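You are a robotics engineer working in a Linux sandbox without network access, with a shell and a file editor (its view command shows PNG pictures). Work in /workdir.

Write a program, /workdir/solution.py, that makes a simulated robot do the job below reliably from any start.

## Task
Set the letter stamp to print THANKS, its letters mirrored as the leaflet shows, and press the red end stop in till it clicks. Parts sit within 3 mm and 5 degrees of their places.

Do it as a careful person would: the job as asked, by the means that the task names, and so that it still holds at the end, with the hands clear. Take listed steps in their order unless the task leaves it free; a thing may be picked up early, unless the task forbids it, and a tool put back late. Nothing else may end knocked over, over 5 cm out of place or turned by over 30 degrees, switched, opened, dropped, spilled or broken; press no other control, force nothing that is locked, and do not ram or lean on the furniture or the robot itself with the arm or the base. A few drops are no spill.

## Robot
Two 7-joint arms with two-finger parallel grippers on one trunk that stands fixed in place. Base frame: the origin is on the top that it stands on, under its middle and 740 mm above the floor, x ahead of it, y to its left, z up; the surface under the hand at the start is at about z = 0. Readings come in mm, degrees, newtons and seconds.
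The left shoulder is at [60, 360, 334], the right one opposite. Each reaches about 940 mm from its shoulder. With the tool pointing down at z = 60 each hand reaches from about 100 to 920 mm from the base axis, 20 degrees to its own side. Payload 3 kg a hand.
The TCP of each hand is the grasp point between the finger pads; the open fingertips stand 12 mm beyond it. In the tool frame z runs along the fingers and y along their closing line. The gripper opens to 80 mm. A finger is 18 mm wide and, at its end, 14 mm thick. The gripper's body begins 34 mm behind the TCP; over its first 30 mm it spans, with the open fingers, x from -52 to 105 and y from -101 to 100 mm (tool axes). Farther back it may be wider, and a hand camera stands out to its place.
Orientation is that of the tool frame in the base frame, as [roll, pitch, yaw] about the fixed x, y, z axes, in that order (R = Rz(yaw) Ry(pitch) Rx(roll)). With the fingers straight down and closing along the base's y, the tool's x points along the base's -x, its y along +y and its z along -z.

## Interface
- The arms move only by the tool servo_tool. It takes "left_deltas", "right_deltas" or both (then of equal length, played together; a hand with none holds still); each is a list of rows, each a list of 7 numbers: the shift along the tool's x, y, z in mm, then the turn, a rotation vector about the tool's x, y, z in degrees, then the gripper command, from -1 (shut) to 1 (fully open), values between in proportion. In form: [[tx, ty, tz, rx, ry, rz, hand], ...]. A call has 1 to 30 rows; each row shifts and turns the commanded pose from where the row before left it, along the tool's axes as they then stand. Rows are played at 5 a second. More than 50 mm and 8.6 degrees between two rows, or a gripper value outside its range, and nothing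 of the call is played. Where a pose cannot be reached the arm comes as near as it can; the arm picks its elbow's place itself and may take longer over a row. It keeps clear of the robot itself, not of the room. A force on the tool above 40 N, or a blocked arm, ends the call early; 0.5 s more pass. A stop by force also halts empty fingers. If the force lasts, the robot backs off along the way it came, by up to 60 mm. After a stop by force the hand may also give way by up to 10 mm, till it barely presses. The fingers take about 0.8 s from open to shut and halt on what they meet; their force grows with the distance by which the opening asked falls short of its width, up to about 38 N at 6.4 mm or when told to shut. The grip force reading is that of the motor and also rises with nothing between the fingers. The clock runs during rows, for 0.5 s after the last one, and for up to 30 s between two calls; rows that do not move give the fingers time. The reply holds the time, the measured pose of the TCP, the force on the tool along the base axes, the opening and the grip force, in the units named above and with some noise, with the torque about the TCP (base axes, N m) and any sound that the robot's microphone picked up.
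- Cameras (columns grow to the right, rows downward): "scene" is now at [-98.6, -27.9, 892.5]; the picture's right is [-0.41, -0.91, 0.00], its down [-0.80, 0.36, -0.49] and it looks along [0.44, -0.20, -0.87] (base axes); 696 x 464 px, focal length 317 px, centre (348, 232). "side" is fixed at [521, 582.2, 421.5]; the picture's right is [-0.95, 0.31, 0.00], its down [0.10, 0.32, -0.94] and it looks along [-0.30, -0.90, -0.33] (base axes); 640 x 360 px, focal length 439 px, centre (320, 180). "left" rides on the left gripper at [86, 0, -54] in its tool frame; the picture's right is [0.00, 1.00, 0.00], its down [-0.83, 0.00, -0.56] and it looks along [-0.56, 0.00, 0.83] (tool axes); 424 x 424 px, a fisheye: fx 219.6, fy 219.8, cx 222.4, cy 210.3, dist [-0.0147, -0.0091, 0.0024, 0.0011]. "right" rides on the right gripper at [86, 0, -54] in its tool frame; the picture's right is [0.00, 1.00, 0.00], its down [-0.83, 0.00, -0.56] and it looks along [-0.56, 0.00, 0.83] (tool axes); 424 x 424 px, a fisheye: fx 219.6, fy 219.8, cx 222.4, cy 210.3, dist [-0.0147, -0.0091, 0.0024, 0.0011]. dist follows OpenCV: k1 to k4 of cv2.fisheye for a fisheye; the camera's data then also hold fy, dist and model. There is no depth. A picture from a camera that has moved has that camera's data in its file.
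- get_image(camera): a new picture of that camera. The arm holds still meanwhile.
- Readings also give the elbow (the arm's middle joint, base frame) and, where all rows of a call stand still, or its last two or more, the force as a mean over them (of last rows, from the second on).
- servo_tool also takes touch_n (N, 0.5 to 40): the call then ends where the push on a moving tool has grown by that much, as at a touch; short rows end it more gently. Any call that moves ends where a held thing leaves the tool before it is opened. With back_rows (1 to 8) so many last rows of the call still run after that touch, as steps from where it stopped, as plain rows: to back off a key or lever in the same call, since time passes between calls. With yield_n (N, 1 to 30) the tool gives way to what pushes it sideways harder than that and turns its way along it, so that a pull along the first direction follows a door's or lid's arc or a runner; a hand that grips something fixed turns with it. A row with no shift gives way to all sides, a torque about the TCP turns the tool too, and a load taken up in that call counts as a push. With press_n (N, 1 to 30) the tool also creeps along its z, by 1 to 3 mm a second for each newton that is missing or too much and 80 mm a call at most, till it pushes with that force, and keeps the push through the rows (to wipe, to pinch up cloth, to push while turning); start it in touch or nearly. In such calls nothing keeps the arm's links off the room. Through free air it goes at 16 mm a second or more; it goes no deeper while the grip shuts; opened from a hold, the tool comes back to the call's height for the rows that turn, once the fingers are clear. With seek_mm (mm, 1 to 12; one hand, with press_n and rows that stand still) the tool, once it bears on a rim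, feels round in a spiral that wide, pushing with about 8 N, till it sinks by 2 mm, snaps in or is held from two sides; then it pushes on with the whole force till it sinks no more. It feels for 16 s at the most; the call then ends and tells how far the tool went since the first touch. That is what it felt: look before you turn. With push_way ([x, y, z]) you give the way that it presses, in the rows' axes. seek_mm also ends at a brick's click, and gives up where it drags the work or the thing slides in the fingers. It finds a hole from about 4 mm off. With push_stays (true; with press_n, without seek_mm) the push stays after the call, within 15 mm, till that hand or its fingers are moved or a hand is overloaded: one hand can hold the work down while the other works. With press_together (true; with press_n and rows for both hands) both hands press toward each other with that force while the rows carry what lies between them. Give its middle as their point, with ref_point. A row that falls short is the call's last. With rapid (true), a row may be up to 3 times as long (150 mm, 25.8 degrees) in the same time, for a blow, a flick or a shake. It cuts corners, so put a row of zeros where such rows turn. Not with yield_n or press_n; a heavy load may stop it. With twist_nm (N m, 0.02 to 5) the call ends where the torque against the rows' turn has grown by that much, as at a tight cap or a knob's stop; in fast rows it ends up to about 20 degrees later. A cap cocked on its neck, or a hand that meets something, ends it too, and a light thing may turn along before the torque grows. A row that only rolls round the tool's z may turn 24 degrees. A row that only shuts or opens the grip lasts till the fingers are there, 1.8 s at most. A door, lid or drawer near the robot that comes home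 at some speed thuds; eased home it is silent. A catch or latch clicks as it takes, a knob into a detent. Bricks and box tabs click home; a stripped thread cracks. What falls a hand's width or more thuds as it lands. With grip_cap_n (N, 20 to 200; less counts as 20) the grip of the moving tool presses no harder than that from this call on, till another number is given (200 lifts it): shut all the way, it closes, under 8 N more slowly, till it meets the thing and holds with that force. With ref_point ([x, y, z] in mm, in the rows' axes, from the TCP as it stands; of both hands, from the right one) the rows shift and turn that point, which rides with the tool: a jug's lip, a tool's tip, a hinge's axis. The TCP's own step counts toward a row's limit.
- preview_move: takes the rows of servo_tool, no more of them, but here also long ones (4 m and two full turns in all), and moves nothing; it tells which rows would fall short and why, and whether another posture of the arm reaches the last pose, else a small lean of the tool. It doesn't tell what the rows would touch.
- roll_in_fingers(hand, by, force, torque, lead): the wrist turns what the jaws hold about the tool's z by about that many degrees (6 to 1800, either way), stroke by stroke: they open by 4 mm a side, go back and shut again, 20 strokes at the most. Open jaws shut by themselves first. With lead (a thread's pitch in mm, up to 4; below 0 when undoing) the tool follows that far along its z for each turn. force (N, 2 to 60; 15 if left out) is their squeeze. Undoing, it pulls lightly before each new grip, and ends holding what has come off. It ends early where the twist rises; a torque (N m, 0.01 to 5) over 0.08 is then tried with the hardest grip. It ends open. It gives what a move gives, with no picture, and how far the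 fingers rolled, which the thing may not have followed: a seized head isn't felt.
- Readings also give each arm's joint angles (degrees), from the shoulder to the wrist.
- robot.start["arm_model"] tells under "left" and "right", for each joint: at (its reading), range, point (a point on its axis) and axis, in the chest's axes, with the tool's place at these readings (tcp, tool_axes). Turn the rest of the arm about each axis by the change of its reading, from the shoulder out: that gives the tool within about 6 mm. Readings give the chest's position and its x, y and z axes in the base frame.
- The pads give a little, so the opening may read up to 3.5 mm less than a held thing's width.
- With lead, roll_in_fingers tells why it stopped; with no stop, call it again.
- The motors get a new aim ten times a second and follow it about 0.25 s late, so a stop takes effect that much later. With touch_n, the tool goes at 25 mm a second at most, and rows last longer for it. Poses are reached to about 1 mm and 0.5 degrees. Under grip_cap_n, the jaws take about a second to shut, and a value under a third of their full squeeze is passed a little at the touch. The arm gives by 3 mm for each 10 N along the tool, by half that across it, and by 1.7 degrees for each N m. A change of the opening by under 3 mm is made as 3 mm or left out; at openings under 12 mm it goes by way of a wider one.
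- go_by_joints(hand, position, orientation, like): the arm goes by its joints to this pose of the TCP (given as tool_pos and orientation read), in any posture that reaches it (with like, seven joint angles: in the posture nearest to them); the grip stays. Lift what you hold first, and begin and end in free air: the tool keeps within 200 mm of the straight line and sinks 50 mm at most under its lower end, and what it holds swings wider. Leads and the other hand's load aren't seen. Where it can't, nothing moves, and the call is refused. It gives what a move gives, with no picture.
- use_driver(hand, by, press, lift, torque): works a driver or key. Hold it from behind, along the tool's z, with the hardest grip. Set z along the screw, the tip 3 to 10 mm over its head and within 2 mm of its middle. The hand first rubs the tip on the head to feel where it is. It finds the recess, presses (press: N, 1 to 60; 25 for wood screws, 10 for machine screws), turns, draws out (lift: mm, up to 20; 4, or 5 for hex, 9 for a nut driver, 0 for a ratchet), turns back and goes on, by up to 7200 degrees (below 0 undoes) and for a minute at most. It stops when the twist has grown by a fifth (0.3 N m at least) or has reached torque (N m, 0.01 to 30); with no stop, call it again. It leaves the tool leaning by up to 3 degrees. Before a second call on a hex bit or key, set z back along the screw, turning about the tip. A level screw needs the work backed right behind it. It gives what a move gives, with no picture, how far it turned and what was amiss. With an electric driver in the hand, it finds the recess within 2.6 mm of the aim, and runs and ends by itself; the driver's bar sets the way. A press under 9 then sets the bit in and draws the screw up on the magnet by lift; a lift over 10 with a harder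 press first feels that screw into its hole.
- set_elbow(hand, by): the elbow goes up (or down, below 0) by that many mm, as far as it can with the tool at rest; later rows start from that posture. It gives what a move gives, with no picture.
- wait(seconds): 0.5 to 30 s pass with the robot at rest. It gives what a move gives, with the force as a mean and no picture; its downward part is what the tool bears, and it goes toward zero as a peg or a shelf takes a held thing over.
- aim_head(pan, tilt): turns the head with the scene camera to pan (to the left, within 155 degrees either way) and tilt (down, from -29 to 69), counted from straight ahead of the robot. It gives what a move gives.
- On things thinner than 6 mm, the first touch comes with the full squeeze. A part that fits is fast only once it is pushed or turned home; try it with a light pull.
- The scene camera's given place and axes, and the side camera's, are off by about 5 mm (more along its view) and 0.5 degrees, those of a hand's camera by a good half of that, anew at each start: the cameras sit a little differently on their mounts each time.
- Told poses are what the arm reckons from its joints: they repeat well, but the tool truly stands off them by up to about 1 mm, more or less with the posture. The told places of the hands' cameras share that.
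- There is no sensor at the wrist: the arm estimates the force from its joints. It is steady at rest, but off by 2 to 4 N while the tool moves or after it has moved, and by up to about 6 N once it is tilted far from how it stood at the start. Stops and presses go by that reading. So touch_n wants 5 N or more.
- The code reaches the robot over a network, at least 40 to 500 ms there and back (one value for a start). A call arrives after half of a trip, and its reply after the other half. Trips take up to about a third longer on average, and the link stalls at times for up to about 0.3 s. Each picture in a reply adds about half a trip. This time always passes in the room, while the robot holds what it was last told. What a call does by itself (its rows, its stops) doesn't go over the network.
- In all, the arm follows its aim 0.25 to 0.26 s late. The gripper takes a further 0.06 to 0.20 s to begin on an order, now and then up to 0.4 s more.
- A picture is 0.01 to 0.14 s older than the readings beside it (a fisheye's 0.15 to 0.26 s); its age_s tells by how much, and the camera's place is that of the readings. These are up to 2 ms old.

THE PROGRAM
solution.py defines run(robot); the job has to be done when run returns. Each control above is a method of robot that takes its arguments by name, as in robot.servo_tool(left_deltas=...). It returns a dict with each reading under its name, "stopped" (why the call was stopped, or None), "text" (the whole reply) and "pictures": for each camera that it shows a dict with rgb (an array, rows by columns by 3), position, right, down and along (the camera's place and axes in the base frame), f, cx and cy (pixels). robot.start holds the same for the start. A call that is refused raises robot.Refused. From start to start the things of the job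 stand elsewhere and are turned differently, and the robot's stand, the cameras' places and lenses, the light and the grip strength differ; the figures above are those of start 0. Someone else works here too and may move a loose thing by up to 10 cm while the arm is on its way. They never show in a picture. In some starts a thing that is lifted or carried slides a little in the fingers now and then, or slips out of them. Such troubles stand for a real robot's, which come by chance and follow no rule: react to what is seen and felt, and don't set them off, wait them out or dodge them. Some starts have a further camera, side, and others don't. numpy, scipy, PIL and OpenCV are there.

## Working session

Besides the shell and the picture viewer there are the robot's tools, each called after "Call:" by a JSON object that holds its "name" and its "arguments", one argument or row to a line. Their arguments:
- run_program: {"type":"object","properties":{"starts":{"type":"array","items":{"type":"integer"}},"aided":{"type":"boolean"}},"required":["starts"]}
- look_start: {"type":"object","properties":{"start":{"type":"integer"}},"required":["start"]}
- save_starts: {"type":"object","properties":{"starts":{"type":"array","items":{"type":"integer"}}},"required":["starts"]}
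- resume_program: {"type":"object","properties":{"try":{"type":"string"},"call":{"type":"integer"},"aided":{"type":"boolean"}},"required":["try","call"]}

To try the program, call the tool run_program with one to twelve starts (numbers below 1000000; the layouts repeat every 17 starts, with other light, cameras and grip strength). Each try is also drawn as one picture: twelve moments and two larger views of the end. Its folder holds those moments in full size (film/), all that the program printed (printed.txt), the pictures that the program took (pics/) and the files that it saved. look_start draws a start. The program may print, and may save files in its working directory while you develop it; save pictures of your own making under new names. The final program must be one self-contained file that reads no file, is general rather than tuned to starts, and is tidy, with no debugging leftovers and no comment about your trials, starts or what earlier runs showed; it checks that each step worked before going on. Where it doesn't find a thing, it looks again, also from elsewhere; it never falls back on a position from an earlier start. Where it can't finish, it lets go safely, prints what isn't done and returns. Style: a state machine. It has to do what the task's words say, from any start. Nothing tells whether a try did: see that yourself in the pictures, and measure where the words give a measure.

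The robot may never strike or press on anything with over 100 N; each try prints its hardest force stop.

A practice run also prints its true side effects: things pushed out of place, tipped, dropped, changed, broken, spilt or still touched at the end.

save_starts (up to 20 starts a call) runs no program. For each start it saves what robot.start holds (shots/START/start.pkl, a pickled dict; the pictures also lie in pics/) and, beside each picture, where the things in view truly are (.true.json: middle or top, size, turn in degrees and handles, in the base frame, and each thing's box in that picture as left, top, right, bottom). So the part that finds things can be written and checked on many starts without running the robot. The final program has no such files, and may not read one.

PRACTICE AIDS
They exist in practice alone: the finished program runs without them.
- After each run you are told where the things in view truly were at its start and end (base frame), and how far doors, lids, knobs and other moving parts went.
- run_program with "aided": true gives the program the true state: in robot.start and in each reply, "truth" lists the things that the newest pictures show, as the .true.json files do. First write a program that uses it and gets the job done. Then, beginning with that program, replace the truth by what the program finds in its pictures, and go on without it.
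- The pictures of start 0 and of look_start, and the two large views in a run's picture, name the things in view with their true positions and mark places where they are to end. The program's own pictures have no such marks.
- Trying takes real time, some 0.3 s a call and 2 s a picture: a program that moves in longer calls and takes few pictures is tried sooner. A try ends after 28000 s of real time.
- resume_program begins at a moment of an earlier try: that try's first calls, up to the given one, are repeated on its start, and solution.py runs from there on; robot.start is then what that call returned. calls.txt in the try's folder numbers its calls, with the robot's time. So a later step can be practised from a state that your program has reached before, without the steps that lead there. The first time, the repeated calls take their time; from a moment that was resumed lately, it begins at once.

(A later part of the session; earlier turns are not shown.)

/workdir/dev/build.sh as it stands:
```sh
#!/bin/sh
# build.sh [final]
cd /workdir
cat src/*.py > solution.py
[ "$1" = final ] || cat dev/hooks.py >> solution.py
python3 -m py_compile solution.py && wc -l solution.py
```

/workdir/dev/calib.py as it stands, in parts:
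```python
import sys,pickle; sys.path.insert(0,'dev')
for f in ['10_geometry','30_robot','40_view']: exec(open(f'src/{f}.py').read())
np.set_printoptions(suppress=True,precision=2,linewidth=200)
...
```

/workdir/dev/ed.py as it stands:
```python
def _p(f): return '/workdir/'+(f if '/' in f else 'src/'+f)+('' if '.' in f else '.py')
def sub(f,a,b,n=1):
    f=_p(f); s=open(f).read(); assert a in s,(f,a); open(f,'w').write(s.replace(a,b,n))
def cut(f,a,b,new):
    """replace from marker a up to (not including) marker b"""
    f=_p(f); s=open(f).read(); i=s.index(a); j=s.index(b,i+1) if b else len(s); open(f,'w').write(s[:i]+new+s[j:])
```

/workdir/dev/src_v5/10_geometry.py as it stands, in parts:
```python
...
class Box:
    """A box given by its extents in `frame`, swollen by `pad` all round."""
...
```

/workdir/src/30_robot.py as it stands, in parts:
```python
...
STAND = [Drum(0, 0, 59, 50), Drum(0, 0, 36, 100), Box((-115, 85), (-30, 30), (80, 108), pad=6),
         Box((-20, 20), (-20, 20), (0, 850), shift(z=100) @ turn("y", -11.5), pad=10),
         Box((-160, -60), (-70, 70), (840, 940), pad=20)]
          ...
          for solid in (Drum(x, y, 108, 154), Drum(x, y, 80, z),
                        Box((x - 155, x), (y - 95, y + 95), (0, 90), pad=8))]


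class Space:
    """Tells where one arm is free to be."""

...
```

```bash
cd /workdir; sed -n '326,470p' runs/018_start409/trace.txt | cut -c1-200
```

```text
   look 29 (call 201)
GRIP cpu25
   #202 t314 l [146.8 -11.9  65.5] rel[-210.7 -128.1   65.5] h-140 t36 gap37.2 F[ 2.5 -0.5  0.6] q[28, 15, 42, 154, 83, 24, 28]  
   #203 t316 l [127.6 -28.1  27.6] rel[-194.5 -147.3   27.6] h-140 t36 gap37.2 F[ 1.2 -0.3  0.2] q[32, 26, 41, 148, 91, 17, 18]  
   #204 t317 l [127.6 -28.1  27.7] rel[-194.5 -147.3   27.7] h-140 t36 gap25.2 F[ 1.1 -0.1  0.7] q[32, 26, 41, 148, 91, 17, 18]  
   #205 t320 l [165.7   4.3 103.1] rel[-226.9 -109.2  103.1] h-140 t36 gap25.2 F[ 1.6 -0.4 -1.7] q[25, 3, 40, 158, 76, 34, 35]  
CARRY cpu25
   #206 t321 l [144.7 -29.9 117.3] rel[-192.7 -130.2  117.3] h-156 t37 gap0.0 F[ 1.   0.6 -1. ] q[27, 5, 42, 153, 63, 38, 36]  STOP stopped (left hand): the held thing left the tool; the commanded pos
  SETBACK the left arm was stopped: stopped (left hand): the held thing left the tool; the commanded pose is now the measured one
RECOVER cpu25
CHOOSE cpu25
REVIEW cpu25
   #207 t323 l [ 213.2 -158.2  162.1] rel[-64.3 -61.9 162.1] h-174 t33 gap0.0 F[ 1.1 -0.1 -1.3] q[34, 20, 32, 125, 32, 48, 49]  
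   #208 t325 l [ 344.7 -222.1  165.6] rel[ -0.2  69.5 165.6] h-180 t15 gap0.0 F[ 0.9  1.2 -1.7] q[42, 34, 23, 97, 1, 58, 61]  
   #209 t325 l [ 344.1 -222.3  166.2] rel[ -0.   68.9 166.2] h180 t15 gap0.0 F[ 1.1  1.1 -1.8] q[42, 34, 23, 98, 1, 58, 61]  
   look 30 (call 210)
  holder [ 275.4 -222.7   -0. ] -89.95 share 0.96
    refine T 0.98->0.98
    refine T 0.55->0.56
  inslot T [ 1.2  0.1 -0.2][-0.1  0.   0. ]
    refine H 0.95->0.97
  inslot H [ 1.2 -0.4 -0.5][ 0.5  0.2 -0.1]
    refine A 0.98->0.98
    refine A 0.22->0.44
  inslot A [ 1.4  0.2 -0.6][ 0.2 -0.9  0. ]
    refine N 0.96->0.99
  inslot N [ 0.7 -0.2 -0.4][ 0.2 -0.   0. ]
    refine K 0.98->0.98
    refine K 0.39->0.28
  inslot K [ 0.7  0.1 -0.3][-0.1  0.2  0.1]
  known {'E': (285.0, -12.0, 12.0, -94), 'R': (215.0, -427.0, 12.0, -85), 'end stop': (124.0, -146.0, 8.0, 151)} strays [array([40.4, -1.9, 12. ])]
CHOOSE cpu26
SEARCH cpu26
   #211 t328 l [ 198.5 -139.4  176.4] rel[-83.4 -76.8 176.4] h177 t15 gap0.0 F[ 2.2 -1.4 -0.1] q[57, 12, 14, 128, 14, 48, 59]  
   #212 t329 l [109.6  -1.9 165.2] rel[-221.  -165.6  165.2] h180 t15 gap0.0 F[ 0.7 -1.3 -1. ] q[71, -11, 8, 159, 27, 38, 56]  
   #213 t330 l [109.7  -2.  165.2] rel[-220.9 -165.5  165.2] h180 t15 gap0.0 F[ 0.6 -1.1 -1. ] q[71, -11, 8, 159, 27, 38, 56]  
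   look 31 (call 214)
   #215 t334 l [220.1 -49.6 367.8] rel[-173.2  -55.1  367.8] h177 t11 gap0.0 F[ 0.4  1.2 -0.3] q[59, -29, 4, 148, 32, 46, 42]  
   #216 t336 l [282.4  23.2 593.5] rel[-245.9    7.2  593.5] h177 t-10 gap0.0 F[ 2.4 -1.  -0.2] q[51, -48, -3, 138, 35, 53, 30]  
   REFUSED go_by_joints it found no way there; nothing moved
   #218 t343 l [ 96.4 138.9 805.1] rel[-361.8 -178.7  805.1] h157 t-61 gap0.0 F[ 4.3 -2.4  0.4] q[64, -70, -3, 126, 38, 63, 17]  
   #219 t346 l [ 46.2 418.4 889.5] rel[-641.3 -228.6  889.5] h164 t-96 gap0.0 F[ 3.6 -0.5  2. ] q[14, -61, -34, 110, 92, 127, -14]  
   #220 t348 l [  7.2  47.9 803.6] rel[-270.9 -267.9  803.6] h79 t-66 gap0.0 F[2.5 0.4 1.9] q[9, -66, 12, 116, 86, 106, -49]  
   REFUSED go_by_joints it found no way there; nothing moved
   #222 t357 l [ -36.7 -171.4  506.5] rel[ -51.6 -312.   506.5] h39 t-28 gap0.0 F[ 1.8 -0.1  1.6] q[135, -25, -30, 126, -17, 43, -24]  
   #223 t360 l [ 96.2 -57.7 826. ] rel[-165.2 -179.   826. ] h9 t-53 gap0.0 F[3.5 0.1 0.5] q[125, -46, -22, 111, -25, 46, -46]  
   #224 t366 l [-76.4 216.  917.8] rel[-439.  -351.4  917.8] h-12 t-78 gap0.0 F[ 3.5 -0.3 -0.2] q[-12, -62, -8, 106, 122, 136, -56]  
   #225 t368 l [ -17.2 -177.7  594.6] rel[ -45.3 -292.5  594.6] h31 t-46 gap0.0 F[3.4 0.4 1.1] q[27, -40, 45, 117, 68, 67, -83]  
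   REFUSED go_by_joints it found no way there; nothing moved
   #227 t374 l [ -25.1 -215.9  438.2] rel[  -7.1 -300.5  438.2] h29 t-28 gap0.0 F[0.3 0.  1.2] q[150, -18, -50, 126, -5, 35, -46]  
   #228 t376 l [ -50.9 -140.3  661.1] rel[ -82.7 -326.2  661.1] h15 t-53 gap0.0 F[ 2.4 -1.6 -0.3] q[140, -36, -31, 122, 1, 38, -47]  
   #229 t378 l [-22.3  43.6 866.5] rel[-266.6 -297.4  866.5] h-21 t-77 gap0.0 F[2.7 0.7 1.4] q[135, -57, -16, 117, 4, 41, -45]  
   #230 t381 l [-145.5  145.9  846.8] rel[-369.  -420.5  846.8] h-19 t-63 gap0.0 F[3.1 0.1 0.9] q[100, -63, 13, 121, 20, 46, -64]  
   #231 t382 l [-267.4   53.5  679.8] rel[-276.7 -542.5  679.8] h-7 t-2 gap0.0 F[ 2.5 -0.7  1.4] q[72, -65, 42, 125, 29, 48, -78]  
   #232 t384 l [-186.  -125.1  408.4] rel[ -98.  -461.3  408.4] h1 t25 gap0.0 F[ 2.3 -1.5  2.1] q[33, -73, 71, 128, 51, 55, -101]  
   #233 t386 l [ -29.9 -144.2   95.7] rel[ -78.8 -305.2   95.7] h-0 t15 gap0.0 F[ 1.7 -0.3 -0.1] q[0, -70, 104, 127, 67, 60, -116]  
   #234 t387 l [ -29.4 -144.3   96.1] rel[ -78.7 -304.7   96.1] h0 t15 gap0.0 F[ 1.2 -0.3 -0.3] q[0, -70, 104, 127, 67, 60, -116]  
   look 32 (call 235)
  known {'S': (41.0, -143.0, 10.0, 173), 'E': (285.0, -12.0, 12.0, -94), 'R': (215.0, -427.0, 12.0, -85), 'end stop': (124.0, -145.0, 8.0, 151)} strays []
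CHOOSE cpu30
  plan S left stage tilt 10 [  41.  -142.9    9.5] 173 up [-1.  0.  0.] -> [173.9 -42.7  18.9] 10
APPROACH cpu31
   #236 t390 l [ -29.4 -144.2   96.1] rel[ -78.8 -304.7   96.1] h0 t15 gap44.8 F[ 1.4 -0.4 -0.4] q[0, -70, 104, 127, 67, 60, -116]  
   #237 t396 l [-338.2 -272.9  395.8] rel[  49.6 -613.6  395.8] h-7 t-1 gap44.8 F[ 2.3 -0.1 -0.7] q[7, -65, 90, 96, 70, 45, -97]  
   #238 t398 l [-417.1  -16.1  938.7] rel[-207.2 -692.3  938.7] h-12 t-171 gap44.8 F[ 5.  -1.2  0.5] q[8, -74, 43, 74, 73, 23, -78]  
   #239 t400 l [-631.2  577.1  880. ] rel[-800.6 -905.9  880. ] h-29 t149 gap44.8 F[ 3.9 -0.8  1.4] q[9, -85, -4, 52, 78, 3, -59]  
   #240 t402 l [-243.7  349.3 1166.8] rel[-572.5 -518.6 1166.8] h-33 t-174 gap44.8 F[ 4.6 -2.1  2. ] q[10, -58, 16, 61, 75, -2, -60]  
   #241 t405 l [ 158.4   83.3 1145.7] rel[-306.1 -116.7 1145.7] h-42 t-138 gap44.8 F[ 6.2 -2.   2.5] q[10, -30, 36, 69, 73, -8, -62]  
   #242 t407 l [ 388.2 -146.4  913. ] rel[-76.2 112.9 913. ] h-81 t-108 gap44.8 F[ 3.4 -1.7  2.9] q[18, -2, 49, 78, 69, -13, -62]  
   #243 t409 l [ 415.8 -153.3  764.2] rel[-69.3 140.5 764.2] h44 t-71 gap44.8 F[ 3.5 -1.   2.9] q[0, -18, 50, 103, 41, 12, -85]  
   #244 t410 l [506.3  22.8 502.8] rel[-245.3  231.1  502.8] h52 t27 gap44.8 F[ 2.7 -1.4 -0.2] q[-24, -36, 56, 126, 20, 38, -111]  
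   #245 t412 l [432.4 -47.9 304.5] rel[-174.7  157.2  304.5] h2 t19 gap44.8 F[ 1.3 -0.3  0.9] q[-14, -6, 63, 130, -14, 42, -119]  
   #246 t414 l [ 261.2 -112.6  169.2] rel[-110.1  -14.1  169.2] h-50 t5 gap44.8 F[ 3.7  0.6 -1.2] q[-1, 24, 69, 133, -46, 45, -127]  
   #247 t416 l [  41.4 -142.4  118.8] rel[ -80.5 -233.9  118.8] h-97 t10 gap44.8 F[ 1.   0.  -0.3] q[12, 52, 76, 136, -78, 47, -136]  
   #248 t417 l [  41.5 -142.4  118.9] rel[ -80.5 -233.8  118.9] h-97 t10 gap44.8 F[ 1.   0.3 -0.1] q[12, 52, 76, 136, -78, 47, -136]  
   look 33 (call 249)
CHOOSE cpu35
  plan S left stage tilt -18 [  40.6 -143.6   13. ] -95 up [0. 1. 0.] -> [ 195.9 -102.7   25.8] -18
APPROACH cpu37
   #250 t420 l [  41.5 -142.4  118.8] rel[ -80.5 -233.8  118.8] h-97 t10 gap29.8 F[ 1.1  0.2 -0.2] q[12, 52, 76, 136, -78, 47, -136]  
   #251 t426 l [  97.  -121.9   87. ] rel[-101.  -178.3   87. ] h16 t-18 gap29.8 F[-0.7  0.3 -0.4] q[3, 67, 74, 130, -59, 57, -49]  
   #252 t427 l [  -7.  -139.8  100.5] rel[ -83.2 -282.3  100.5] h-5 t-18 gap29.8 F[ 2.1  0.5 -1.4] q[15, 66, 74, 131, -64, 52, -54]  
   #253 t428 l [  -7.  -139.7  100.5] rel[ -83.3 -282.3  100.5] h-5 t-18 gap29.8 F[ 2.1  0.4 -1.5] q[15, 66, 74, 131, -64, 51, -54]  
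   look 34 (call 254)
CHOOSE cpu40
  plan S left stage tilt 10 [  40.8 -143.2    9.5] 172 up [-1.  0.  0.] -> [173.9 -42.7  18.9] 10
APPROACH cpu41
   #255 t430 l [  -7.  -139.7  100.4] rel[ -83.3 -282.3  100.4] h-5 t-18 gap44.8 F[ 2.1  0.6 -1.4] q[15, 66, 74, 131, -64, 51, -54]  
  SETBACK the left arm has no free way
RECOVER cpu52
CHOOSE cpu52
  plan S right stage tilt 20 [  40.8 -143.2    9.5] 172 up [-1.  0.  0.] -> [173.4 -42.   18.8] 20
APPROACH cpu55
   #256 t462 l [  48.1 -133.4  114.9] rel[ -89.5 -227.2  114.9] h15 t-23 gap44.8 F[ 0.7  0.2 -1.1] q[7, 65, 76, 130, -52, 54, -50]  
   #257 t464 l [261.5 -82.3 128.5] rel[-140.4  -13.7  128.5] h43 t15 gap44.8 F[ 1.2 -0.2 -1.6] q[11, 32, 59, 125, -39, 64, -40]  
   #258 t466 l [400.9 -16.1 332.2] rel[-206.5  125.7  332.2] h87 t28 gap44.8 F[ 1.6 -0.5 -0.8] q[13, 0, 44, 119, -29, 76, -28]  
   #259 t469 l [425.7 359.8 708.6] rel[-582.4  150.8  708.6] h-180 t-15 gap44.8 F[ 1.5  0.3 -1.9] q[-1, -30, 0, 95, 0, 100, 0]  
  SETBACK the right arm has no free way
RECOVER cpu88
CHOOSE cpu88
  plan S right stage tilt 0 [  40.8 -143.2    9.5] 172 up [-1.  0.  0.] -> [174.6 -42.7  19. ] 0
APPROACH cpu94
   #260 t492 r [ 424.9 -360.1  708.7] rel[137.5 149.4 708.7] h180 t-15 gap43.2 F[ 0.1 -0.9  1.3] q[0, -30, 0, 95, 0, 100, 0]  
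   #261 t495 r [ 579.3 -327.2  582.4] rel[104.7 303.8 582.4] h-168 t-37 gap43.2 F[-2.8 -2.2  1.6] q[40, -25, -21, 117, -50, 66, 29]  
   #262 t497 r [511.1 -46.3 380.7] rel[-176.2  235.9  380.7] h-105 t-48 gap43.2 F[ 0.  -1.3  2. ] q[74, -18, -36, 139, -98, 30, 58]  
   #263 t499 r [140.4 -60.6 141.6] rel[-162.2 -134.8  141.6] h-60 t-23 gap43.2 F[ 0.3 -2.7  0.6] q[116, -14, -61, 163, -143, -1, 80]  
   #264 t500 r [  40.3 -143.6   83.7] rel[ -79.3 -235.    83.7] h-23 t0 gap43.2 F[-1.  -1.7 -0.6] q[133, 9, -45, 158, -158, -16, 89]  
   #265 t501 r [  40.5 -143.4   83.7] rel[ -79.5 -234.8   83.7] h-23 t-0 gap43.2 F[-0.7 -1.6 -0.3] q[132, 9, -45, 158, -158, -16, 89]  
   look 35 (call 266)
GRIP cpu95
   #267 t503 r [  40.2 -143.1   63.5] rel[ -79.8 -235.1   63.5] h-22 t0 gap43.2 F[-0.3 -1.7  0. ] q[121, 12, -36, 159, -148, -13, 76]  
   #268 t505 r [  40.1 -143.6   19. ] rel[ -79.3 -235.2   19. ] h-22 t0 gap43.2 F[-1.2 -1.4  0.6] q[86, 19, -6, 160, -137, -2, 60]  
   #269 t507 r [  40.1 -143.4   19.3] rel[ -79.5 -235.2   19.3] h-22 t0 gap25.2 F[-1.1 -1.   1.4] q[86, 19, -6, 160, -137, -2, 60]  
   #270 t509 r [  40.5 -143.7   83.7] rel[ -79.2 -234.8   83.7] h-22 t0 gap25.2 F[ 0.4 -1.7 -0.5] q[140, 10, -55, 159, -151, -17, 80]  
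CARRY cpu95
   #271 t513 r [153.3 -57.7  92.1] rel[-165.1 -121.9   92.1] h-50 t-6 gap25.2 F[-1. -2.  0.] q[111, 5, -45, 156, -143, -2, 80]  
   #272 t515 r [330.4 -50.2 138.1] rel[-172.5   55.2  138.1] h-78 t-18 gap25.2 F[-0.4 -1.2  0.1] q[96, 0, -50, 152, -138, 13, 84]  
   #273 t517 r [256.9 140.7 437.6] rel[-363.4  -18.2  437.6] h-36 t-67 gap25.2 F[-0.7 -2.6 -0.4] q[123, -33, -56, 137, -144, 15, 74]  
   REFUSED go_by_joints it found no way there; nothing moved
   #275 t524 r [273.7 150.4 654.4] rel[-373.1   -1.3  654.4] h13 t-102 gap25.2 F[-2.1 -3.7 -2.5] q[145, -59, -60, 119, -155, 14, 78]  
   #276 t526 r [231.5 143.5 688.1] rel[-366.3  -43.5  688.1] h-18 t-103 gap25.2 F[-1.6 -2.6 -1.6] q[99, -32, -23, 123, -138, 22, 83]  
   #277 t528 r [327.6 200.6 421.2] rel[-423.3   52.6  421.2] h-63 t-72 gap25.2 F[-0.5 -1.7 -0.4] q[57, -5, 10, 127, -120, 31, 86]  
   #278 t530 r [400.1 104.7 165.1] rel[-327.3  125.   165.1] h-120 t-39 gap25.2 F[ 0.  -1.2  1.1] q[12, 21, 46, 131, -102, 40, 90]  
   #279 t532 r [421.4  37.1 180.7] rel[-259.7  146.3  180.7] h-171 t-19 gap25.2 F[-0.2 -0.1  1.7] q[-34, 45, 82, 135, -82, 46, 93]  
   #280 t534 r [174.7 -42.9 118.9] rel[-179.9 -100.5  118.9] h-150 t0 gap25.2 F[ 0.7 -0.8 -0.5] q[-37, 48, 91, 161, -73, 52, 88]  
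SET_DOWN cpu98
   #281 t536 r [174.6 -42.6  48.3] rel[-180.2 -100.6   48.3] h-150 t-0 gap25.2 F[ 0.4 -1.2  1.3] q[-22, 48, 71, 157, -87, 44, 97]  
   #282 t538 r [174.7 -42.4  22.3] rel[-180.4 -100.5   22.3] h-150 t-0 gap25.2 F[-0.9 -1.7 -0.2] q[-17, 51, 64, 155, -93, 44, 100]  STOP stopped in row 10 (right hand): the force on the tool changed b
   #283 t540 r [174.6 -42.4  22.2] rel[-180.4 -100.6   22.2] h-150 t-0 gap43.2 F[-0.9 -1.8 -0.2] q[-17, 51, 64, 155, -93, 44, 100]  
   #284 t542 r [174.5 -43.5 118.5] rel[-179.3 -100.7  118.5] h-150 t-0 gap43.2 F[-0.9 -1.3 -1.1] q[-37, 46, 92, 161, -71, 50, 88]  
   #285 t543 r [174.7 -43.3 118.3] rel[-179.5 -100.5  118.3] h-150 t-0 gap43.2 F[-0.9 -1.3 -0.9] q[-37, 46, 92, 161, -71, 50, 88]  
   look 36 (call 286)
    refine E 0.58->0.35
    refine E 0.55->0.53
    refine T 0.55->0.50
    refine T 0.55->0.44
    refine S 0.95->0.95
    refine S 0.92->0.94
    refine S 0.91->0.94
    refine S 0.74->0.74
  known {'S': (172.0, -44.0, 10.0, 30), 'E': (285.0, -12.0, 12.0, -94), 'R': (215.0, -427.0, 12.0, -85), 'end stop': (124.0, -145.0, 8.0, 150)} strays []
CHOOSE cpu98
  plan S right stage tilt 48 [172.5 -44.1   9.5] 30 up [-1.  0.  0.] -> [180.8 -42.7  20.2] -32
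APPROACH cpu99
   #287 t545 r [174.7 -43.4 118.3] rel[-179.4 -100.5  118.3] h-150 t-0 gap37.2 F[-0.9 -1.4 -1. ] q[-37, 46, 92, 161, -71, 50, 88]  
```

```bash
cd /workdir; cat > /tmp/e3.py <<'E'
exec(open('/workdir/dev/ed.py').read())
sub('30_robot','''                        Box((x - 155, x), (y - 95, y + 95), (0, 90), pad=8))]
''','''                        Box((x - 155, x), (y - 95, y + 95), (0, 90), pad=8))]
# No hand goes round behind the mast, or far back or up, where no camera has looked.
STAND += [Box((-3000, -40), (-10, 10), (0, 3000)), Box((-3000, -400), (-3000, 3000), (0, 3000)),
          Box((-3000, 3000), (-3000, 3000), (1100, 3000))]
''')
E
python3 /tmp/e3.py; (timeout 570 python3 dev/t11.py 0 1 2 3 4 5 6 7 8 > /tmp/a1 2>&1 &) ; timeout 570 python3 dev/t11.py 9 10 11 12 13 14 15 16 > /tmp/a2 2>&1; sleep 20; cat /tmp/a1 /tmp/a2; python3 - <<'E'
import re,glob,numpy as np
for f in sorted(glob.glob('/workdir/runs/01[678]*/trace.txt')):
    P=np.array([[float(x) for x in m.group(1).split()] for m in re.finditer(r't\d+ [lr] \[([^\]]*)\]',open(f).read())])
    print(f.split('/')[3][4:],P.min(0).round(),P.max(0).round(),end=' | ')
E
```

```text
0: T:l-18* T:l-0 H:l-12 A:l10* A:l12 N:l20* N:l12^ K:l0 S:l12 e:r-18 P e:l0^h180 11s
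1: T:l0 H:l10* H:l-12 A:l0 N:l30* N:l-0 K:l10* K:r24 S:l36^ e:l-10 P e:l0^h180 12s
2: T:l12 H:l0 A:r24 N:l0 K:r53*^ K:l-24 S:l-12 e:l-28 P e:l0^h180 12s
3: T:l0 H:l30*^ H:l-0 A:l0 N:l0 K:l0* K:l12 S:l-32* S:l0 e:l-0* e:l-18 P e:l0^h180 14s
4: T:l10* T:l0 H:l0*n H:l0 A:l0* A:l-0 N:l0 K:l-12 S:l24 e:r-10 P e:l0^h180 8s
5: T:l10* T:l12 H:l-18* H:l-0 A:l12 N:l0 K:l-24 S:l0 e:l0* e:l-18^ P e:l0^h180 10s
6: T:l0 H:l0 A:l24^ N:l10* N:l12 K:r24 S:r10* S:l0 e:l-28 P e:l0^h180 8s
7: T:l0 H:l-24 A:l12 N:l0 K:l12 S:l24 e:l0* e:l-28 P e:l0^h180 9s
8: T:l20* T:l12 H:l0* H:l0 A:l-32* A:l0 N:l0 K:l36 S:l12 e:r-10 P e:l0^h180 10s
9: T:l0 H:l0 A:l0 N:l24 K:l12 S:l-12 e:r-18 P e:l0^h180 6s
10: T:r36 H:r12 A:r0 N:l24 K:l-18* K:r36 S:r10*^ S:r24^ e:r-18*^ e:r-10^ P e:r72^h0 22s
11: T:l-18* T:l24 H:l0* H:l12 A:r-18* A:l24^ N:l0 K:l0 S:l0 e:l-10 P e:l0^h180 14s
12: T:l0* T:l-0 H:l12 A:r24 N:l0 K:l0 S:l30* S:l12 e:l-18 P e:l0^h180 8s
13: N:l10*^ T:l36 H:r53* H:r36 A:r36 N:r36 K:l-18* K:l12 S:l0 e:l-18* e:l-10 P e:l0^h180 15s
14: T:l0 H:l0 A:l0 N:l0 K:l10* K:l12 S:l0 e:l-18* e:l-10 P e:l0^h180 8s
15: T:l0 H:l-32* H:l36 A:l24 N:l0 K:l0 S:l-12 e:l20* e:l-10 P e:l0^h180 10s
16: T:l36 K:l20* H:l10* H:l12 A:l0* A:l12 N:r36^ K:l-0 S:l-12 e:r-18 P e:l0^h180 14s
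start316 [  88. -716.   16.] [602. 360. 709.] | start319 [ 123. -537.   15.] [638. 360. 709.] | start322 [ 114. -379.   16.] [607. 361. 710.] | start324 [ 116. -388.   15.] [558. 361. 709.] | start327 [  56. -412.   15.] [575. 360. 709.] | start333 [  95. -690.   15.] [603. 361. 709.] | start400 [ 161. -368.   16.] [562. 360. 709.] | start401 [  32. -687.   15.] [602. 360. 709.] | start402 [ 179. -476.   16.] [611. 361. 709.] | start403 [ 167. -454.   15.] [637. 360. 709.] | start404 [ 123. -538.   15.] [631. 360. 709.] | start405 [ 178. -406.   15.] [660. 360. 709.] | start406 [ 127. -401.   16.] [660. 359. 709.] | start407 [ 114. -405.   16.] [621. 360. 709.] | start408 [ 142. -391.   17.] [563. 360. 709.] | start409 [-346. -445.   15.] [614. 552. 946.] | start410 [ 190. -497.   17.] [653. 360. 709.] | start411 [ 204. -393.   25.] [606. 360. 709.] | start409 [-631. -424.   16.] [ 584.  577. 1167.] | start411 [ 146. -422.   16.] [606. 360. 709.] | 
```

```bash
cd /workdir; dev/build.sh; rm -rf dev/src_v6; cp -r src dev/src_v6
```

```text
2094 solution.py
```

Call:
{"name": "run_program", "arguments": {
  "starts": [500,501,502,503,504,505,506,507,508,509,510,511]
}}

```text
start 500: the program ran to its end; ended at 418 s after 243 calls; force stops 0; side effects: none; picture: runs/019_start500/film.png
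truly, at the start (base frame, mm): letter t block middle [186.0, -82.0, 15.0], turned 36.0 degrees; letter h block middle [308.0, -437.0, 15.0], turned -123.0 degrees; letter a block middle [383.0, -345.0, 15.0], turned -137.0 degrees; letter n block middle [168.0, -198.0, 15.0], turned 37.0 degrees; letter k block middle [432.0, -164.0, 15.0], turned 0.0 degrees; letter s block middle [216.0, 61.0, 15.0], turned 124.0 degrees; end stop middle [230.0, -219.0, 8.0], turned 68.0 degrees; stamp leaflet middle [579.0, -228.0, 133.0], turned -92.0 degrees; letter r block middle [265.0, -377.0, 15.0], turned -86.0 degrees; stamp holder middle [325.0, -172.0, 41.0], turned -90.0 degrees
truly, at the end (base frame, mm): letter t block middle [326.0, -239.0, 79.0], turned -90.0 degrees; letter h block middle [326.0, -217.0, 79.0], turned -90.0 degrees; letter a block middle [326.0, -192.0, 79.0], turned -90.0 degrees; letter n block middle [326.0, -166.0, 79.0], turned 90.0 degrees; letter k block middle [326.0, -143.0, 79.0], turned -90.0 degrees; letter s block middle [326.0, -121.0, 79.0], turned -90.0 degrees; end stop middle [325.0, -103.0, 71.0], turned 90.0 degrees
CARRY: the left arm was stopped: stopped (left hand): the held thing left the tool; the commanded pose is now the measured one
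The letter T is in the slot.
The letter H is in the slot.
The letter A is in the slot.
The letter N is in the slot.
CARRY: the left arm was stopped: stopped (left hand): the held thing left the tool; the commanded pose is now the measured one
The letter K is in the slot.
The letter S is in the slot.
The end stop is in the slot.
Done: the stamp is set to THANKS and its end stop has clicked.

start 501: the program ran to its end; ended at 371 s after 242 calls; force stops 0; side effects: none; picture: runs/019_start501/film.png
truly, at the start (base frame, mm): letter t block middle [392.0, -209.0, 15.0], turned 46.0 degrees; letter h block middle [307.0, -314.0, 15.0], turned -3.0 degrees; letter a block middle [192.0, -294.0, 15.0], turned 73.0 degrees; letter n block middle [226.0, -21.0, 15.0], turned -15.0 degrees; letter k block middle [221.0, -188.0, 15.0], turned 130.0 degrees; letter s block middle [393.0, -295.0, 15.0], turned 17.0 degrees; end stop middle [202.0, 90.0, 8.0], turned -139.0 degrees; stamp leaflet middle [582.0, -89.0, 133.0], turned -93.0 degrees; letter r block middle [265.0, -377.0, 15.0], turned -86.0 degrees; stamp holder middle [325.0, -172.0, 41.0], turned -90.0 degrees; letter e block middle [335.0, 38.0, 15.0], turned -96.0 degrees; gold diamond middle [410.0, 213.0, 13.0], turned -96.0 degrees; beige diamond middle [335.0, 213.0, 8.0], turned -83.0 degrees
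truly, at the end (base frame, mm): letter t block middle [325.0, -239.0, 79.0], turned -90.0 degrees; letter h block middle [325.0, -217.0, 79.0], turned -90.0 degrees; letter a block middle [325.0, -192.0, 79.0], turned -90.0 degrees; letter n block middle [325.0, -166.0, 79.0], turned -90.0 degrees; letter k block middle [325.0, -142.0, 79.0], turned -90.0 degrees; letter s block middle [325.0, -121.0, 79.0], turned -90.0 degrees; end stop middle [325.0, -103.0, 71.0], turned 89.0 degrees
The letter T is in the slot.
The letter H is in the slot.
The letter A is in the slot.
The letter N is in the slot.
The letter K is in the slot.
The letter S is in the slot.
The end stop is in the slot.
Done: the stamp is set to THANKS and its end stop has clicked.

start 502: the program ran to its end; ended at 306 s after 209 calls; force stops 0; side effects: none; picture: runs/019_start502/film.png
truly, at the start (base frame, mm): letter t block middle [237.0, -246.0, 15.0], turned 170.0 degrees; letter h block middle [162.0, -184.0, 15.0], turned -130.0 degrees; letter a block middle [442.0, -195.0, 15.0], turned -149.0 degrees; letter n block middle [439.0, 55.0, 15.0], turned 161.0 degrees; letter k block middle [228.0, -134.0, 15.0], turned -146.0 degrees; letter s block middle [335.0, -30.0, 15.0], turned -152.0 degrees; end stop middle [332.0, 94.0, 8.0], turned 85.0 degrees; stamp leaflet middle [600.0, -218.0, 133.0], turned -92.0 degrees; letter r block middle [265.0, -377.0, 15.0], turned -86.0 degrees; stamp holder middle [325.0, -172.0, 41.0], turned -90.0 degrees; letter e block middle [335.0, 38.0, 15.0], turned -96.0 degrees; gold diamond middle [410.0, 213.0, 13.0], turned -96.0 degrees
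truly, at the end (base frame, mm): letter t block middle [326.0, -239.0, 79.0], turned -90.0 degrees; letter h block middle [326.0, -217.0, 79.0], turned 90.0 degrees; letter a block middle [326.0, -192.0, 79.0], turned -90.0 degrees; letter n block middle [326.0, -167.0, 79.0], turned -90.0 degrees; letter k block middle [326.0, -143.0, 79.0], turned -90.0 degrees; letter s block middle [326.0, -122.0, 79.0], turned -89.0 degrees; end stop middle [325.0, -103.0, 71.0], turned 90.0 degrees
The letter T is in the slot.
GRIP: the fingers missed the letter H
The letter H is in the slot.
The letter A is in the slot.
The letter N is in the slot.
The letter K is in the slot.
The letter S is in the slot.
The end stop is in the slot.
Done: the stamp is set to THANKS and its end stop has clicked.

start 503: the program ran to its end; ended at 849 s after 476 calls; force stops 0; side effects: none; picture: runs/019_start503/film.png
truly, at the start (base frame, mm): letter t block middle [161.0, -576.0, 15.0], turned -126.0 degrees; letter h block middle [444.0, -475.0, 15.0], turned -37.0 degrees; letter a block middle [418.0, -612.0, 15.0], turned 117.0 degrees; letter n block middle [355.0, -218.0, 15.0], turned -58.0 degrees; letter k block middle [439.0, -364.0, 15.0], turned 73.0 degrees; letter s block middle [219.0, -476.0, 15.0], turned 47.0 degrees; end stop middle [217.0, -340.0, 8.0], turned 40.0 degrees; gold diamond middle [410.0, -87.0, 13.0], turned -96.0 degrees; gold diamond middle [410.0, -2.0, 13.0], turned -111.0 degrees; letter r block middle [265.0, -677.0, 15.0], turned -86.0 degrees; sample mosaic middle [567.0, 148.0, 68.0], turned -90.0 degrees; beige diamond middle [335.0, -87.0, 8.0], turned -83.0 degrees; gold diamond middle [335.0, -2.0, 13.0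], turned -101.0 degrees; letter e block middle [335.0, -262.0, 15.0], turned -96.0 degrees; black diamond middle [260.0, -87.0, 17.0], turned -88.0 degrees; black diamond middle [260.0, -2.0, 17.0], turned -97.0 degrees
truly, at the end (base frame, mm): letter t block middle [326.0, -539.0, 79.0], turned -90.0 degrees; letter h block middle [326.0, -517.0, 79.0], turned -90.0 degrees; letter a block middle [326.0, -492.0, 79.0], turned -90.0 degrees; letter n block middle [325.0, -466.0, 79.0], turned -90.0 degrees; letter k block middle [325.0, -442.0, 79.0], turned -90.0 degrees; letter s block middle [325.0, -422.0, 79.0], turned -90.0 degrees; end stop middle [325.0, -402.0, 71.0], turned 90.0 degrees
The letter T is in the slot.
CARRY: the right arm was stopped: stopped (right hand): the held thing left the tool; the commanded pose is now the measured one
GRIP: the fingers missed the letter H
GRIP: the right arm was stopped: stopped in row 8 (right hand): the held thing left the tool; the commanded pose is now the measured one
The letter H is in the slot.
CARRY: the right arm was stopped: stopped (right hand): the held thing left the tool; the commanded pose is now the measured one
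The letter A is in the slot.
The letter N is in the slot.
The letter K is in the slot.
The letter S is in the slot.
The end stop is in the slot.
Done: the stamp is set to THANKS and its end stop has clicked.

start 504: the program ran to its end; ended at 364 s after 250 calls; force stops 0; side effects: none; picture: runs/019_start504/film.png
truly, at the start (base frame, mm): letter t block middle [246.0, -124.0, 15.0], turned -128.0 degrees; letter h block middle [193.0, -213.0, 15.0], turned 133.0 degrees; letter a block middle [369.0, -476.0, 15.0], turned -62.0 degrees; letter n block middle [194.0, -25.0, 15.0], turned -6.0 degrees; letter k block middle [362.0, -35.0, 15.0], turned 75.0 degrees; letter s block middle [490.0, 62.0, 15.0], turned 77.0 degrees; end stop middle [177.0, -121.0, 8.0], turned 100.0 degrees; stamp leaflet middle [550.0, -223.0, 133.0], turned -100.0 degrees; stamp holder middle [325.0, -172.0, 41.0], turned -90.0 degrees; letter r block middle [265.0, -377.0, 15.0], turned -86.0 degrees; letter e block middle [335.0, 38.0, 15.0], turned -96.0 degrees
truly, at the end (base frame, mm): letter t block middle [326.0, -239.0, 79.0], turned -90.0 degrees; letter h block middle [326.0, -217.0, 79.0], turned 90.0 degrees; letter a block middle [326.0, -192.0, 79.0], turned -90.0 degrees; letter n block middle [326.0, -167.0, 79.0], turned 90.0 degrees; letter k block middle [326.0, -143.0, 79.0], turned -90.0 degrees; letter s block middle [326.0, -123.0, 79.0], turned -90.0 degrees; end stop middle [326.0, -103.0, 71.0], turned 91.0 degrees
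The letter T is in the slot.
The letter H is in the slot.
The letter A is in the slot.
The letter N is in the slot.
The letter K is in the slot.
The letter S is in the slot.
The end stop is in the slot.
Done: the stamp is set to THANKS and its end stop has clicked.

start 505: the program ran to its end; ended at 354 s after 223 calls; force stops 0; side effects: none; picture: runs/019_start505/film.png
truly, at the start (base frame, mm): letter t block middle [468.0, -84.0, 15.0], turned -121.0 degrees; letter h block middle [259.0, -258.0, 15.0], turned 41.0 degrees; letter a block middle [376.0, -454.0, 15.0], turned 59.0 degrees; letter n block middle [471.0, 60.0, 15.0], turned -57.0 degrees; letter k block middle [451.0, -151.0, 15.0], turned -23.0 degrees; letter s block middle [471.0, -233.0, 15.0], turned -54.0 degrees; end stop middle [164.0, -202.0, 8.0], turned -128.0 degrees; letter r block middle [265.0, -377.0, 15.0], turned -86.0 degrees; stamp holder middle [325.0, -172.0, 41.0], turned -90.0 degrees; stamp leaflet middle [605.0, -268.0, 133.0], turned -90.0 degrees; letter e block middle [335.0, 38.0, 15.0], turned -96.0 degrees; gold diamond middle [410.0, 213.0, 13.0], turned -96.0 degrees
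truly, at the end (base frame, mm): letter t block middle [325.0, -239.0, 79.0], turned -90.0 degrees; letter h block middle [324.0, -217.0, 79.0], turned 90.0 degrees; letter a block middle [325.0, -192.0, 79.0], turned -90.0 degrees; letter n block middle [325.0, -167.0, 79.0], turned -90.0 degrees; letter k block middle [325.0, -143.0, 79.0], turned -90.0 degrees; letter s block middle [325.0, -123.0, 79.0], turned -90.0 degrees; end stop middle [325.0, -103.0, 71.0], turned 90.0 degrees
The letter T is in the slot.
The letter H is in the slot.
The letter A is in the slot.
The letter N is in the slot.
The letter K is in the slot.
The letter S is in the slot.
The end stop is in the slot.
Done: the stamp is set to THANKS and its end stop has clicked.

start 506: the program ran to its end; ended at 455 s after 267 calls; force stops 0; side effects: none; picture: runs/019_start506/film.png
truly, at the start (base frame, mm): letter t block middle [440.0, -48.0, 15.0], turned 56.0 degrees; letter h block middle [184.0, -437.0, 15.0], turned 91.0 degrees; letter a block middle [351.0, -539.0, 15.0], turned -140.0 degrees; letter n block middle [246.0, -329.0, 15.0], turned -103.0 degrees; letter k block middle [160.0, -234.0, 15.0], turned -74.0 degrees; letter s block middle [222.0, -210.0, 15.0], turned -50.0 degrees; end stop middle [399.0, -217.0, 8.0], turned 2.0 degrees; stamp leaflet middle [596.0, -148.0, 133.0], turned -83.0 degrees; stamp holder middle [325.0, -272.0, 41.0], turned -90.0 degrees; letter r block middle [265.0, -477.0, 15.0], turned -86.0 degrees; letter e block middle [335.0, -62.0, 15.0], turned -96.0 degrees; gold diamond middle [410.0, 113.0, 13.0], turned -96.0 degrees; beige diamond middle [335.0, 113.0, 8.0], turned -83.0 degrees; gold diamond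 middle [410.0, 198.0, 13.0], turned -111.0 degrees
truly, at the end (base frame, mm): letter t block middle [326.0, -340.0, 79.0], turned -90.0 degrees; letter h block middle [326.0, -318.0, 79.0], turned -90.0 degrees; letter a block middle [326.0, -293.0, 79.0], turned -90.0 degrees; letter n block middle [326.0, -267.0, 79.0], turned -90.0 degrees; letter k block middle [325.0, -243.0, 79.0], turned -90.0 degrees; letter s block middle [326.0, -223.0, 79.0], turned -90.0 degrees; end stop middle [326.0, -203.0, 71.0], turned 89.0 degrees
The letter T is in the slot.
The letter H is in the slot.
The letter A is in the slot.
The letter N is in the slot.
The letter K is in the slot.
The letter S is in the slot.
The end stop is in the slot.
Done: the stamp is set to THANKS and its end stop has clicked.

start 507: the program ran to its end; ended at 328 s after 217 calls; force stops 0; side effects: none; picture: runs/019_start507/film.png
truly, at the start (base frame, mm): letter t block middle [243.0, 30.0, 15.0], turned 69.0 degrees; letter h block middle [179.0, -204.0, 15.0], turned 41.0 degrees; letter a block middle [407.0, -269.0, 15.0], turned -8.0 degrees; letter n block middle [236.0, -83.0, 15.0], turned 157.0 degrees; letter k block middle [403.0, -136.0, 15.0], turned 72.0 degrees; letter s block middle [340.0, 88.0, 15.0], turned 126.0 degrees; end stop middle [305.0, -28.0, 8.0], turned 77.0 degrees; stamp leaflet middle [598.0, -167.0, 133.0], turned -83.0 degrees; letter r block middle [265.0, -377.0, 15.0], turned -86.0 degrees; stamp holder middle [325.0, -172.0, 41.0], turned -90.0 degrees; letter e block middle [335.0, 38.0, 15.0], turned -96.0 degrees; gold diamond middle [410.0, 213.0, 13.0], turned -96.0 degrees
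truly, at the end (base frame, mm): letter t block middle [326.0, -240.0, 79.0], turned -90.0 degrees; letter h block middle [326.0, -218.0, 79.0], turned 90.0 degrees; letter a block middle [326.0, -192.0, 79.0], turned -90.0 degrees; letter n block middle [326.0, -166.0, 79.0], turned 90.0 degrees; letter k block middle [326.0, -143.0, 79.0], turned -90.0 degrees; letter s block middle [326.0, -122.0, 79.0], turned -90.0 degrees; end stop middle [326.0, -103.0, 71.0], turned 90.0 degrees
The letter T is in the slot.
The letter H is in the slot.
The letter A is in the slot.
The letter N is in the slot.
The letter K is in the slot.
The letter S is in the slot.
The end stop is in the slot.
Done: the stamp is set to THANKS and its end stop has clicked.

start 508: the program ran to its end; ended at 347 s after 216 calls; force stops 0; side effects: none; picture: runs/019_start508/film.png
truly, at the start (base frame, mm): letter t block middle [352.0, -329.0, 15.0], turned -103.0 degrees; letter h block middle [191.0, -322.0, 15.0], turned 170.0 degrees; letter a block middle [221.0, -124.0, 15.0], turned -63.0 degrees; letter n block middle [185.0, -58.0, 15.0], turned -172.0 degrees; letter k block middle [244.0, -300.0, 15.0], turned -164.0 degrees; letter s block middle [258.0, -211.0, 15.0], turned -176.0 degrees; end stop middle [294.0, -21.0, 8.0], turned 101.0 degrees; stamp leaflet middle [594.0, -51.0, 133.0], turned -92.0 degrees; letter r block middle [265.0, -377.0, 15.0], turned -86.0 degrees; stamp holder middle [325.0, -172.0, 41.0], turned -90.0 degrees; letter e block middle [335.0, 38.0, 15.0], turned -96.0 degrees; gold diamond middle [410.0, 213.0, 13.0], turned -96.0 degrees
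truly, at the end (base frame, mm): letter t block middle [325.0, -239.0, 79.0], turned -90.0 degrees; letter h block middle [325.0, -217.0, 79.0], turned -90.0 degrees; letter a block middle [325.0, -192.0, 79.0], turned -90.0 degrees; letter n block middle [325.0, -167.0, 79.0], turned -90.0 degrees; letter k block middle [325.0, -143.0, 79.0], turned -90.0 degrees; letter s block middle [325.0, -123.0, 79.0], turned -90.0 degrees; end stop middle [325.0, -103.0, 71.0], turned 90.0 degrees
The letter T is in the slot.
The letter H is in the slot.
The letter A is in the slot.
The letter N is in the slot.
The letter K is in the slot.
The letter S is in the slot.
The end stop is in the slot.
Done: the stamp is set to THANKS and its end stop has clicked.

start 509: the program ran to its end; ended at 391 s after 235 calls; force stops 0; side effects: none; picture: runs/019_start509/film.png
truly, at the start (base frame, mm): letter t block middle [146.0, -217.0, 15.0], turned 107.0 degrees; letter h block middle [389.0, -178.0, 15.0], turned -129.0 degrees; letter a block middle [445.0, -121.0, 15.0], turned 102.0 degrees; letter n block middle [111.0, -16.0, 15.0], turned -156.0 degrees; letter k block middle [395.0, -226.0, 15.0], turned -73.0 degrees; letter s block middle [397.0, -79.0, 15.0], turned -165.0 degrees; end stop middle [235.0, 76.0, 8.0], turned -165.0 degrees; stamp leaflet middle [615.0, -173.0, 133.0], turned -91.0 degrees; gold diamond middle [410.0, 213.0, 13.0], turned -96.0 degrees; letter e block middle [335.0, 38.0, 15.0], turned -96.0 degrees; letter r block middle [265.0, -377.0, 15.0], turned -86.0 degrees; beige diamond middle [335.0, 213.0, 8.0], turned -83.0 degrees; stamp holder middle [325.0, -172.0, 41.0], turned -90.0 degrees; gold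 diamond middle [410.0, 298.0, 13.0], turned -111.0 degrees; gold diamond middle [335.0, 298.0, 13.0], turned -101.0 degrees; black diamond middle [260.0, 213.0, 17.0], turned -88.0 degrees
truly, at the end (base frame, mm): letter t block middle [326.0, -240.0, 79.0], turned -90.0 degrees; letter h block middle [325.0, -218.0, 79.0], turned 90.0 degrees; letter a block middle [326.0, -193.0, 79.0], turned -90.0 degrees; letter n block middle [326.0, -167.0, 79.0], turned -90.0 degrees; letter k block middle [326.0, -143.0, 79.0], turned -90.0 degrees; letter s block middle [326.0, -123.0, 79.0], turned -90.0 degrees; end stop middle [326.0, -103.0, 71.0], turned 90.0 degrees
The letter T is in the slot.
The letter H is in the slot.
The letter A is in the slot.
The letter N is in the slot.
The letter K is in the slot.
The letter S is in the slot.
The end stop is in the slot.
Done: the stamp is set to THANKS and its end stop has clicked.

start 510: the program ran to its end; ended at 459 s after 303 calls; force stops 0; side effects: none; picture: runs/019_start510/film.png
truly, at the start (base frame, mm): letter t block middle [189.0, -255.0, 15.0], turned -29.0 degrees; letter h block middle [254.0, -324.0, 15.0], turned -157.0 degrees; letter a block middle [427.0, -137.0, 15.0], turned -96.0 degrees; letter n block middle [414.0, -225.0, 15.0], turned 54.0 degrees; letter k block middle [340.0, -370.0, 15.0], turned 7.0 degrees; letter s block middle [410.0, -317.0, 15.0], turned 27.0 degrees; end stop middle [393.0, 58.0, 8.0], turned 105.0 degrees; stamp leaflet middle [605.0, -103.0, 133.0], turned -90.0 degrees; letter r block middle [265.0, -377.0, 15.0], turned -86.0 degrees; stamp holder middle [325.0, -172.0, 41.0], turned -90.0 degrees; letter e block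 middle [335.0, 38.0, 15.0], turned -96.0 degrees; gold diamond middle [410.0, 213.0, 13.0], turned -96.0 degrees
truly, at the end (base frame, mm): letter t block middle [325.0, -240.0, 79.0], turned -90.0 degrees; letter h block middle [325.0, -218.0, 79.0], turned -90.0 degrees; letter a block middle [326.0, -193.0, 79.0], turned -90.0 degrees; letter n block middle [326.0, -167.0, 79.0], turned 90.0 degrees; letter k block middle [325.0, -143.0, 79.0], turned -90.0 degrees; letter s block middle [325.0, -122.0, 79.0], turned -90.0 degrees; end stop middle [325.0, -103.0, 71.0], turned 90.0 degrees
The letter T is in the slot.
The letter H is in the slot.
SET_DOWN: the left arm was stopped: stopped in row 4 (left hand): the held thing left the tool; the commanded pose is now the measured one
GRIP: the left arm was stopped: stopped in row 6 (left hand): the held thing left the tool; the commanded pose is now the measured one
The letter A is in the slot.
SET_DOWN: the letter N has slipped out
The letter N is in the slot.
The letter K is in the slot.
GRIP: the left arm was stopped: stopped in row 9 (left hand): the held thing left the tool; the commanded pose is now the measured one
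The letter S is in the slot.
The end stop is in the slot.
Done: the stamp is set to THANKS and its end stop has clicked.

start 511: the program ran to its end; ended at 395 s after 268 calls; force stops 0; side effects: none; picture: runs/019_start511/film.png
truly, at the start (base frame, mm): letter t block middle [228.0, -47.0, 15.0], turned -57.0 degrees; letter h block middle [364.0, -178.0, 15.0], turned 53.0 degrees; letter a block middle [393.0, -290.0, 15.0], turned 151.0 degrees; letter n block middle [151.0, -219.0, 15.0], turned 151.0 degrees; letter k block middle [288.0, -384.0, 15.0], turned 23.0 degrees; letter s block middle [129.0, -26.0, 15.0], turned 39.0 degrees; end stop middle [128.0, -147.0, 8.0], turned -29.0 degrees; stamp leaflet middle [537.0, -108.0, 133.0], turned -91.0 degrees; letter r block middle [215.0, -427.0, 15.0], turned -86.0 degrees; letter e block middle [285.0, -12.0, 15.0], turned -96.0 degrees; stamp holder middle [275.0, -222.0, 41.0], turned -90.0 degrees; gold diamond middle [360.0, 163.0, 13.0], turned -96.0 degrees
truly, at the end (base frame, mm): letter t block middle [275.0, -289.0, 79.0], turned -90.0 degrees; letter h block middle [275.0, -267.0, 79.0], turned 90.0 degrees; letter a block middle [275.0, -242.0, 79.0], turned -90.0 degrees; letter n block middle [275.0, -217.0, 79.0], turned 90.0 degrees; letter k block middle [275.0, -193.0, 79.0], turned -90.0 degrees; letter s block middle [275.0, -173.0, 79.0], turned -90.0 degrees; end stop middle [275.0, -153.0, 71.0], turned 89.0 degrees
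The letter T is in the slot.
CHECK_ROW: the letter H is not seen in its place
The letter H is in the slot.
The letter A is in the slot.
The letter N is in the slot.
The letter K is in the slot.
The letter S is in the slot.
The end stop is in the slot.
Done: the stamp is set to THANKS and its end stop has clicked.
```

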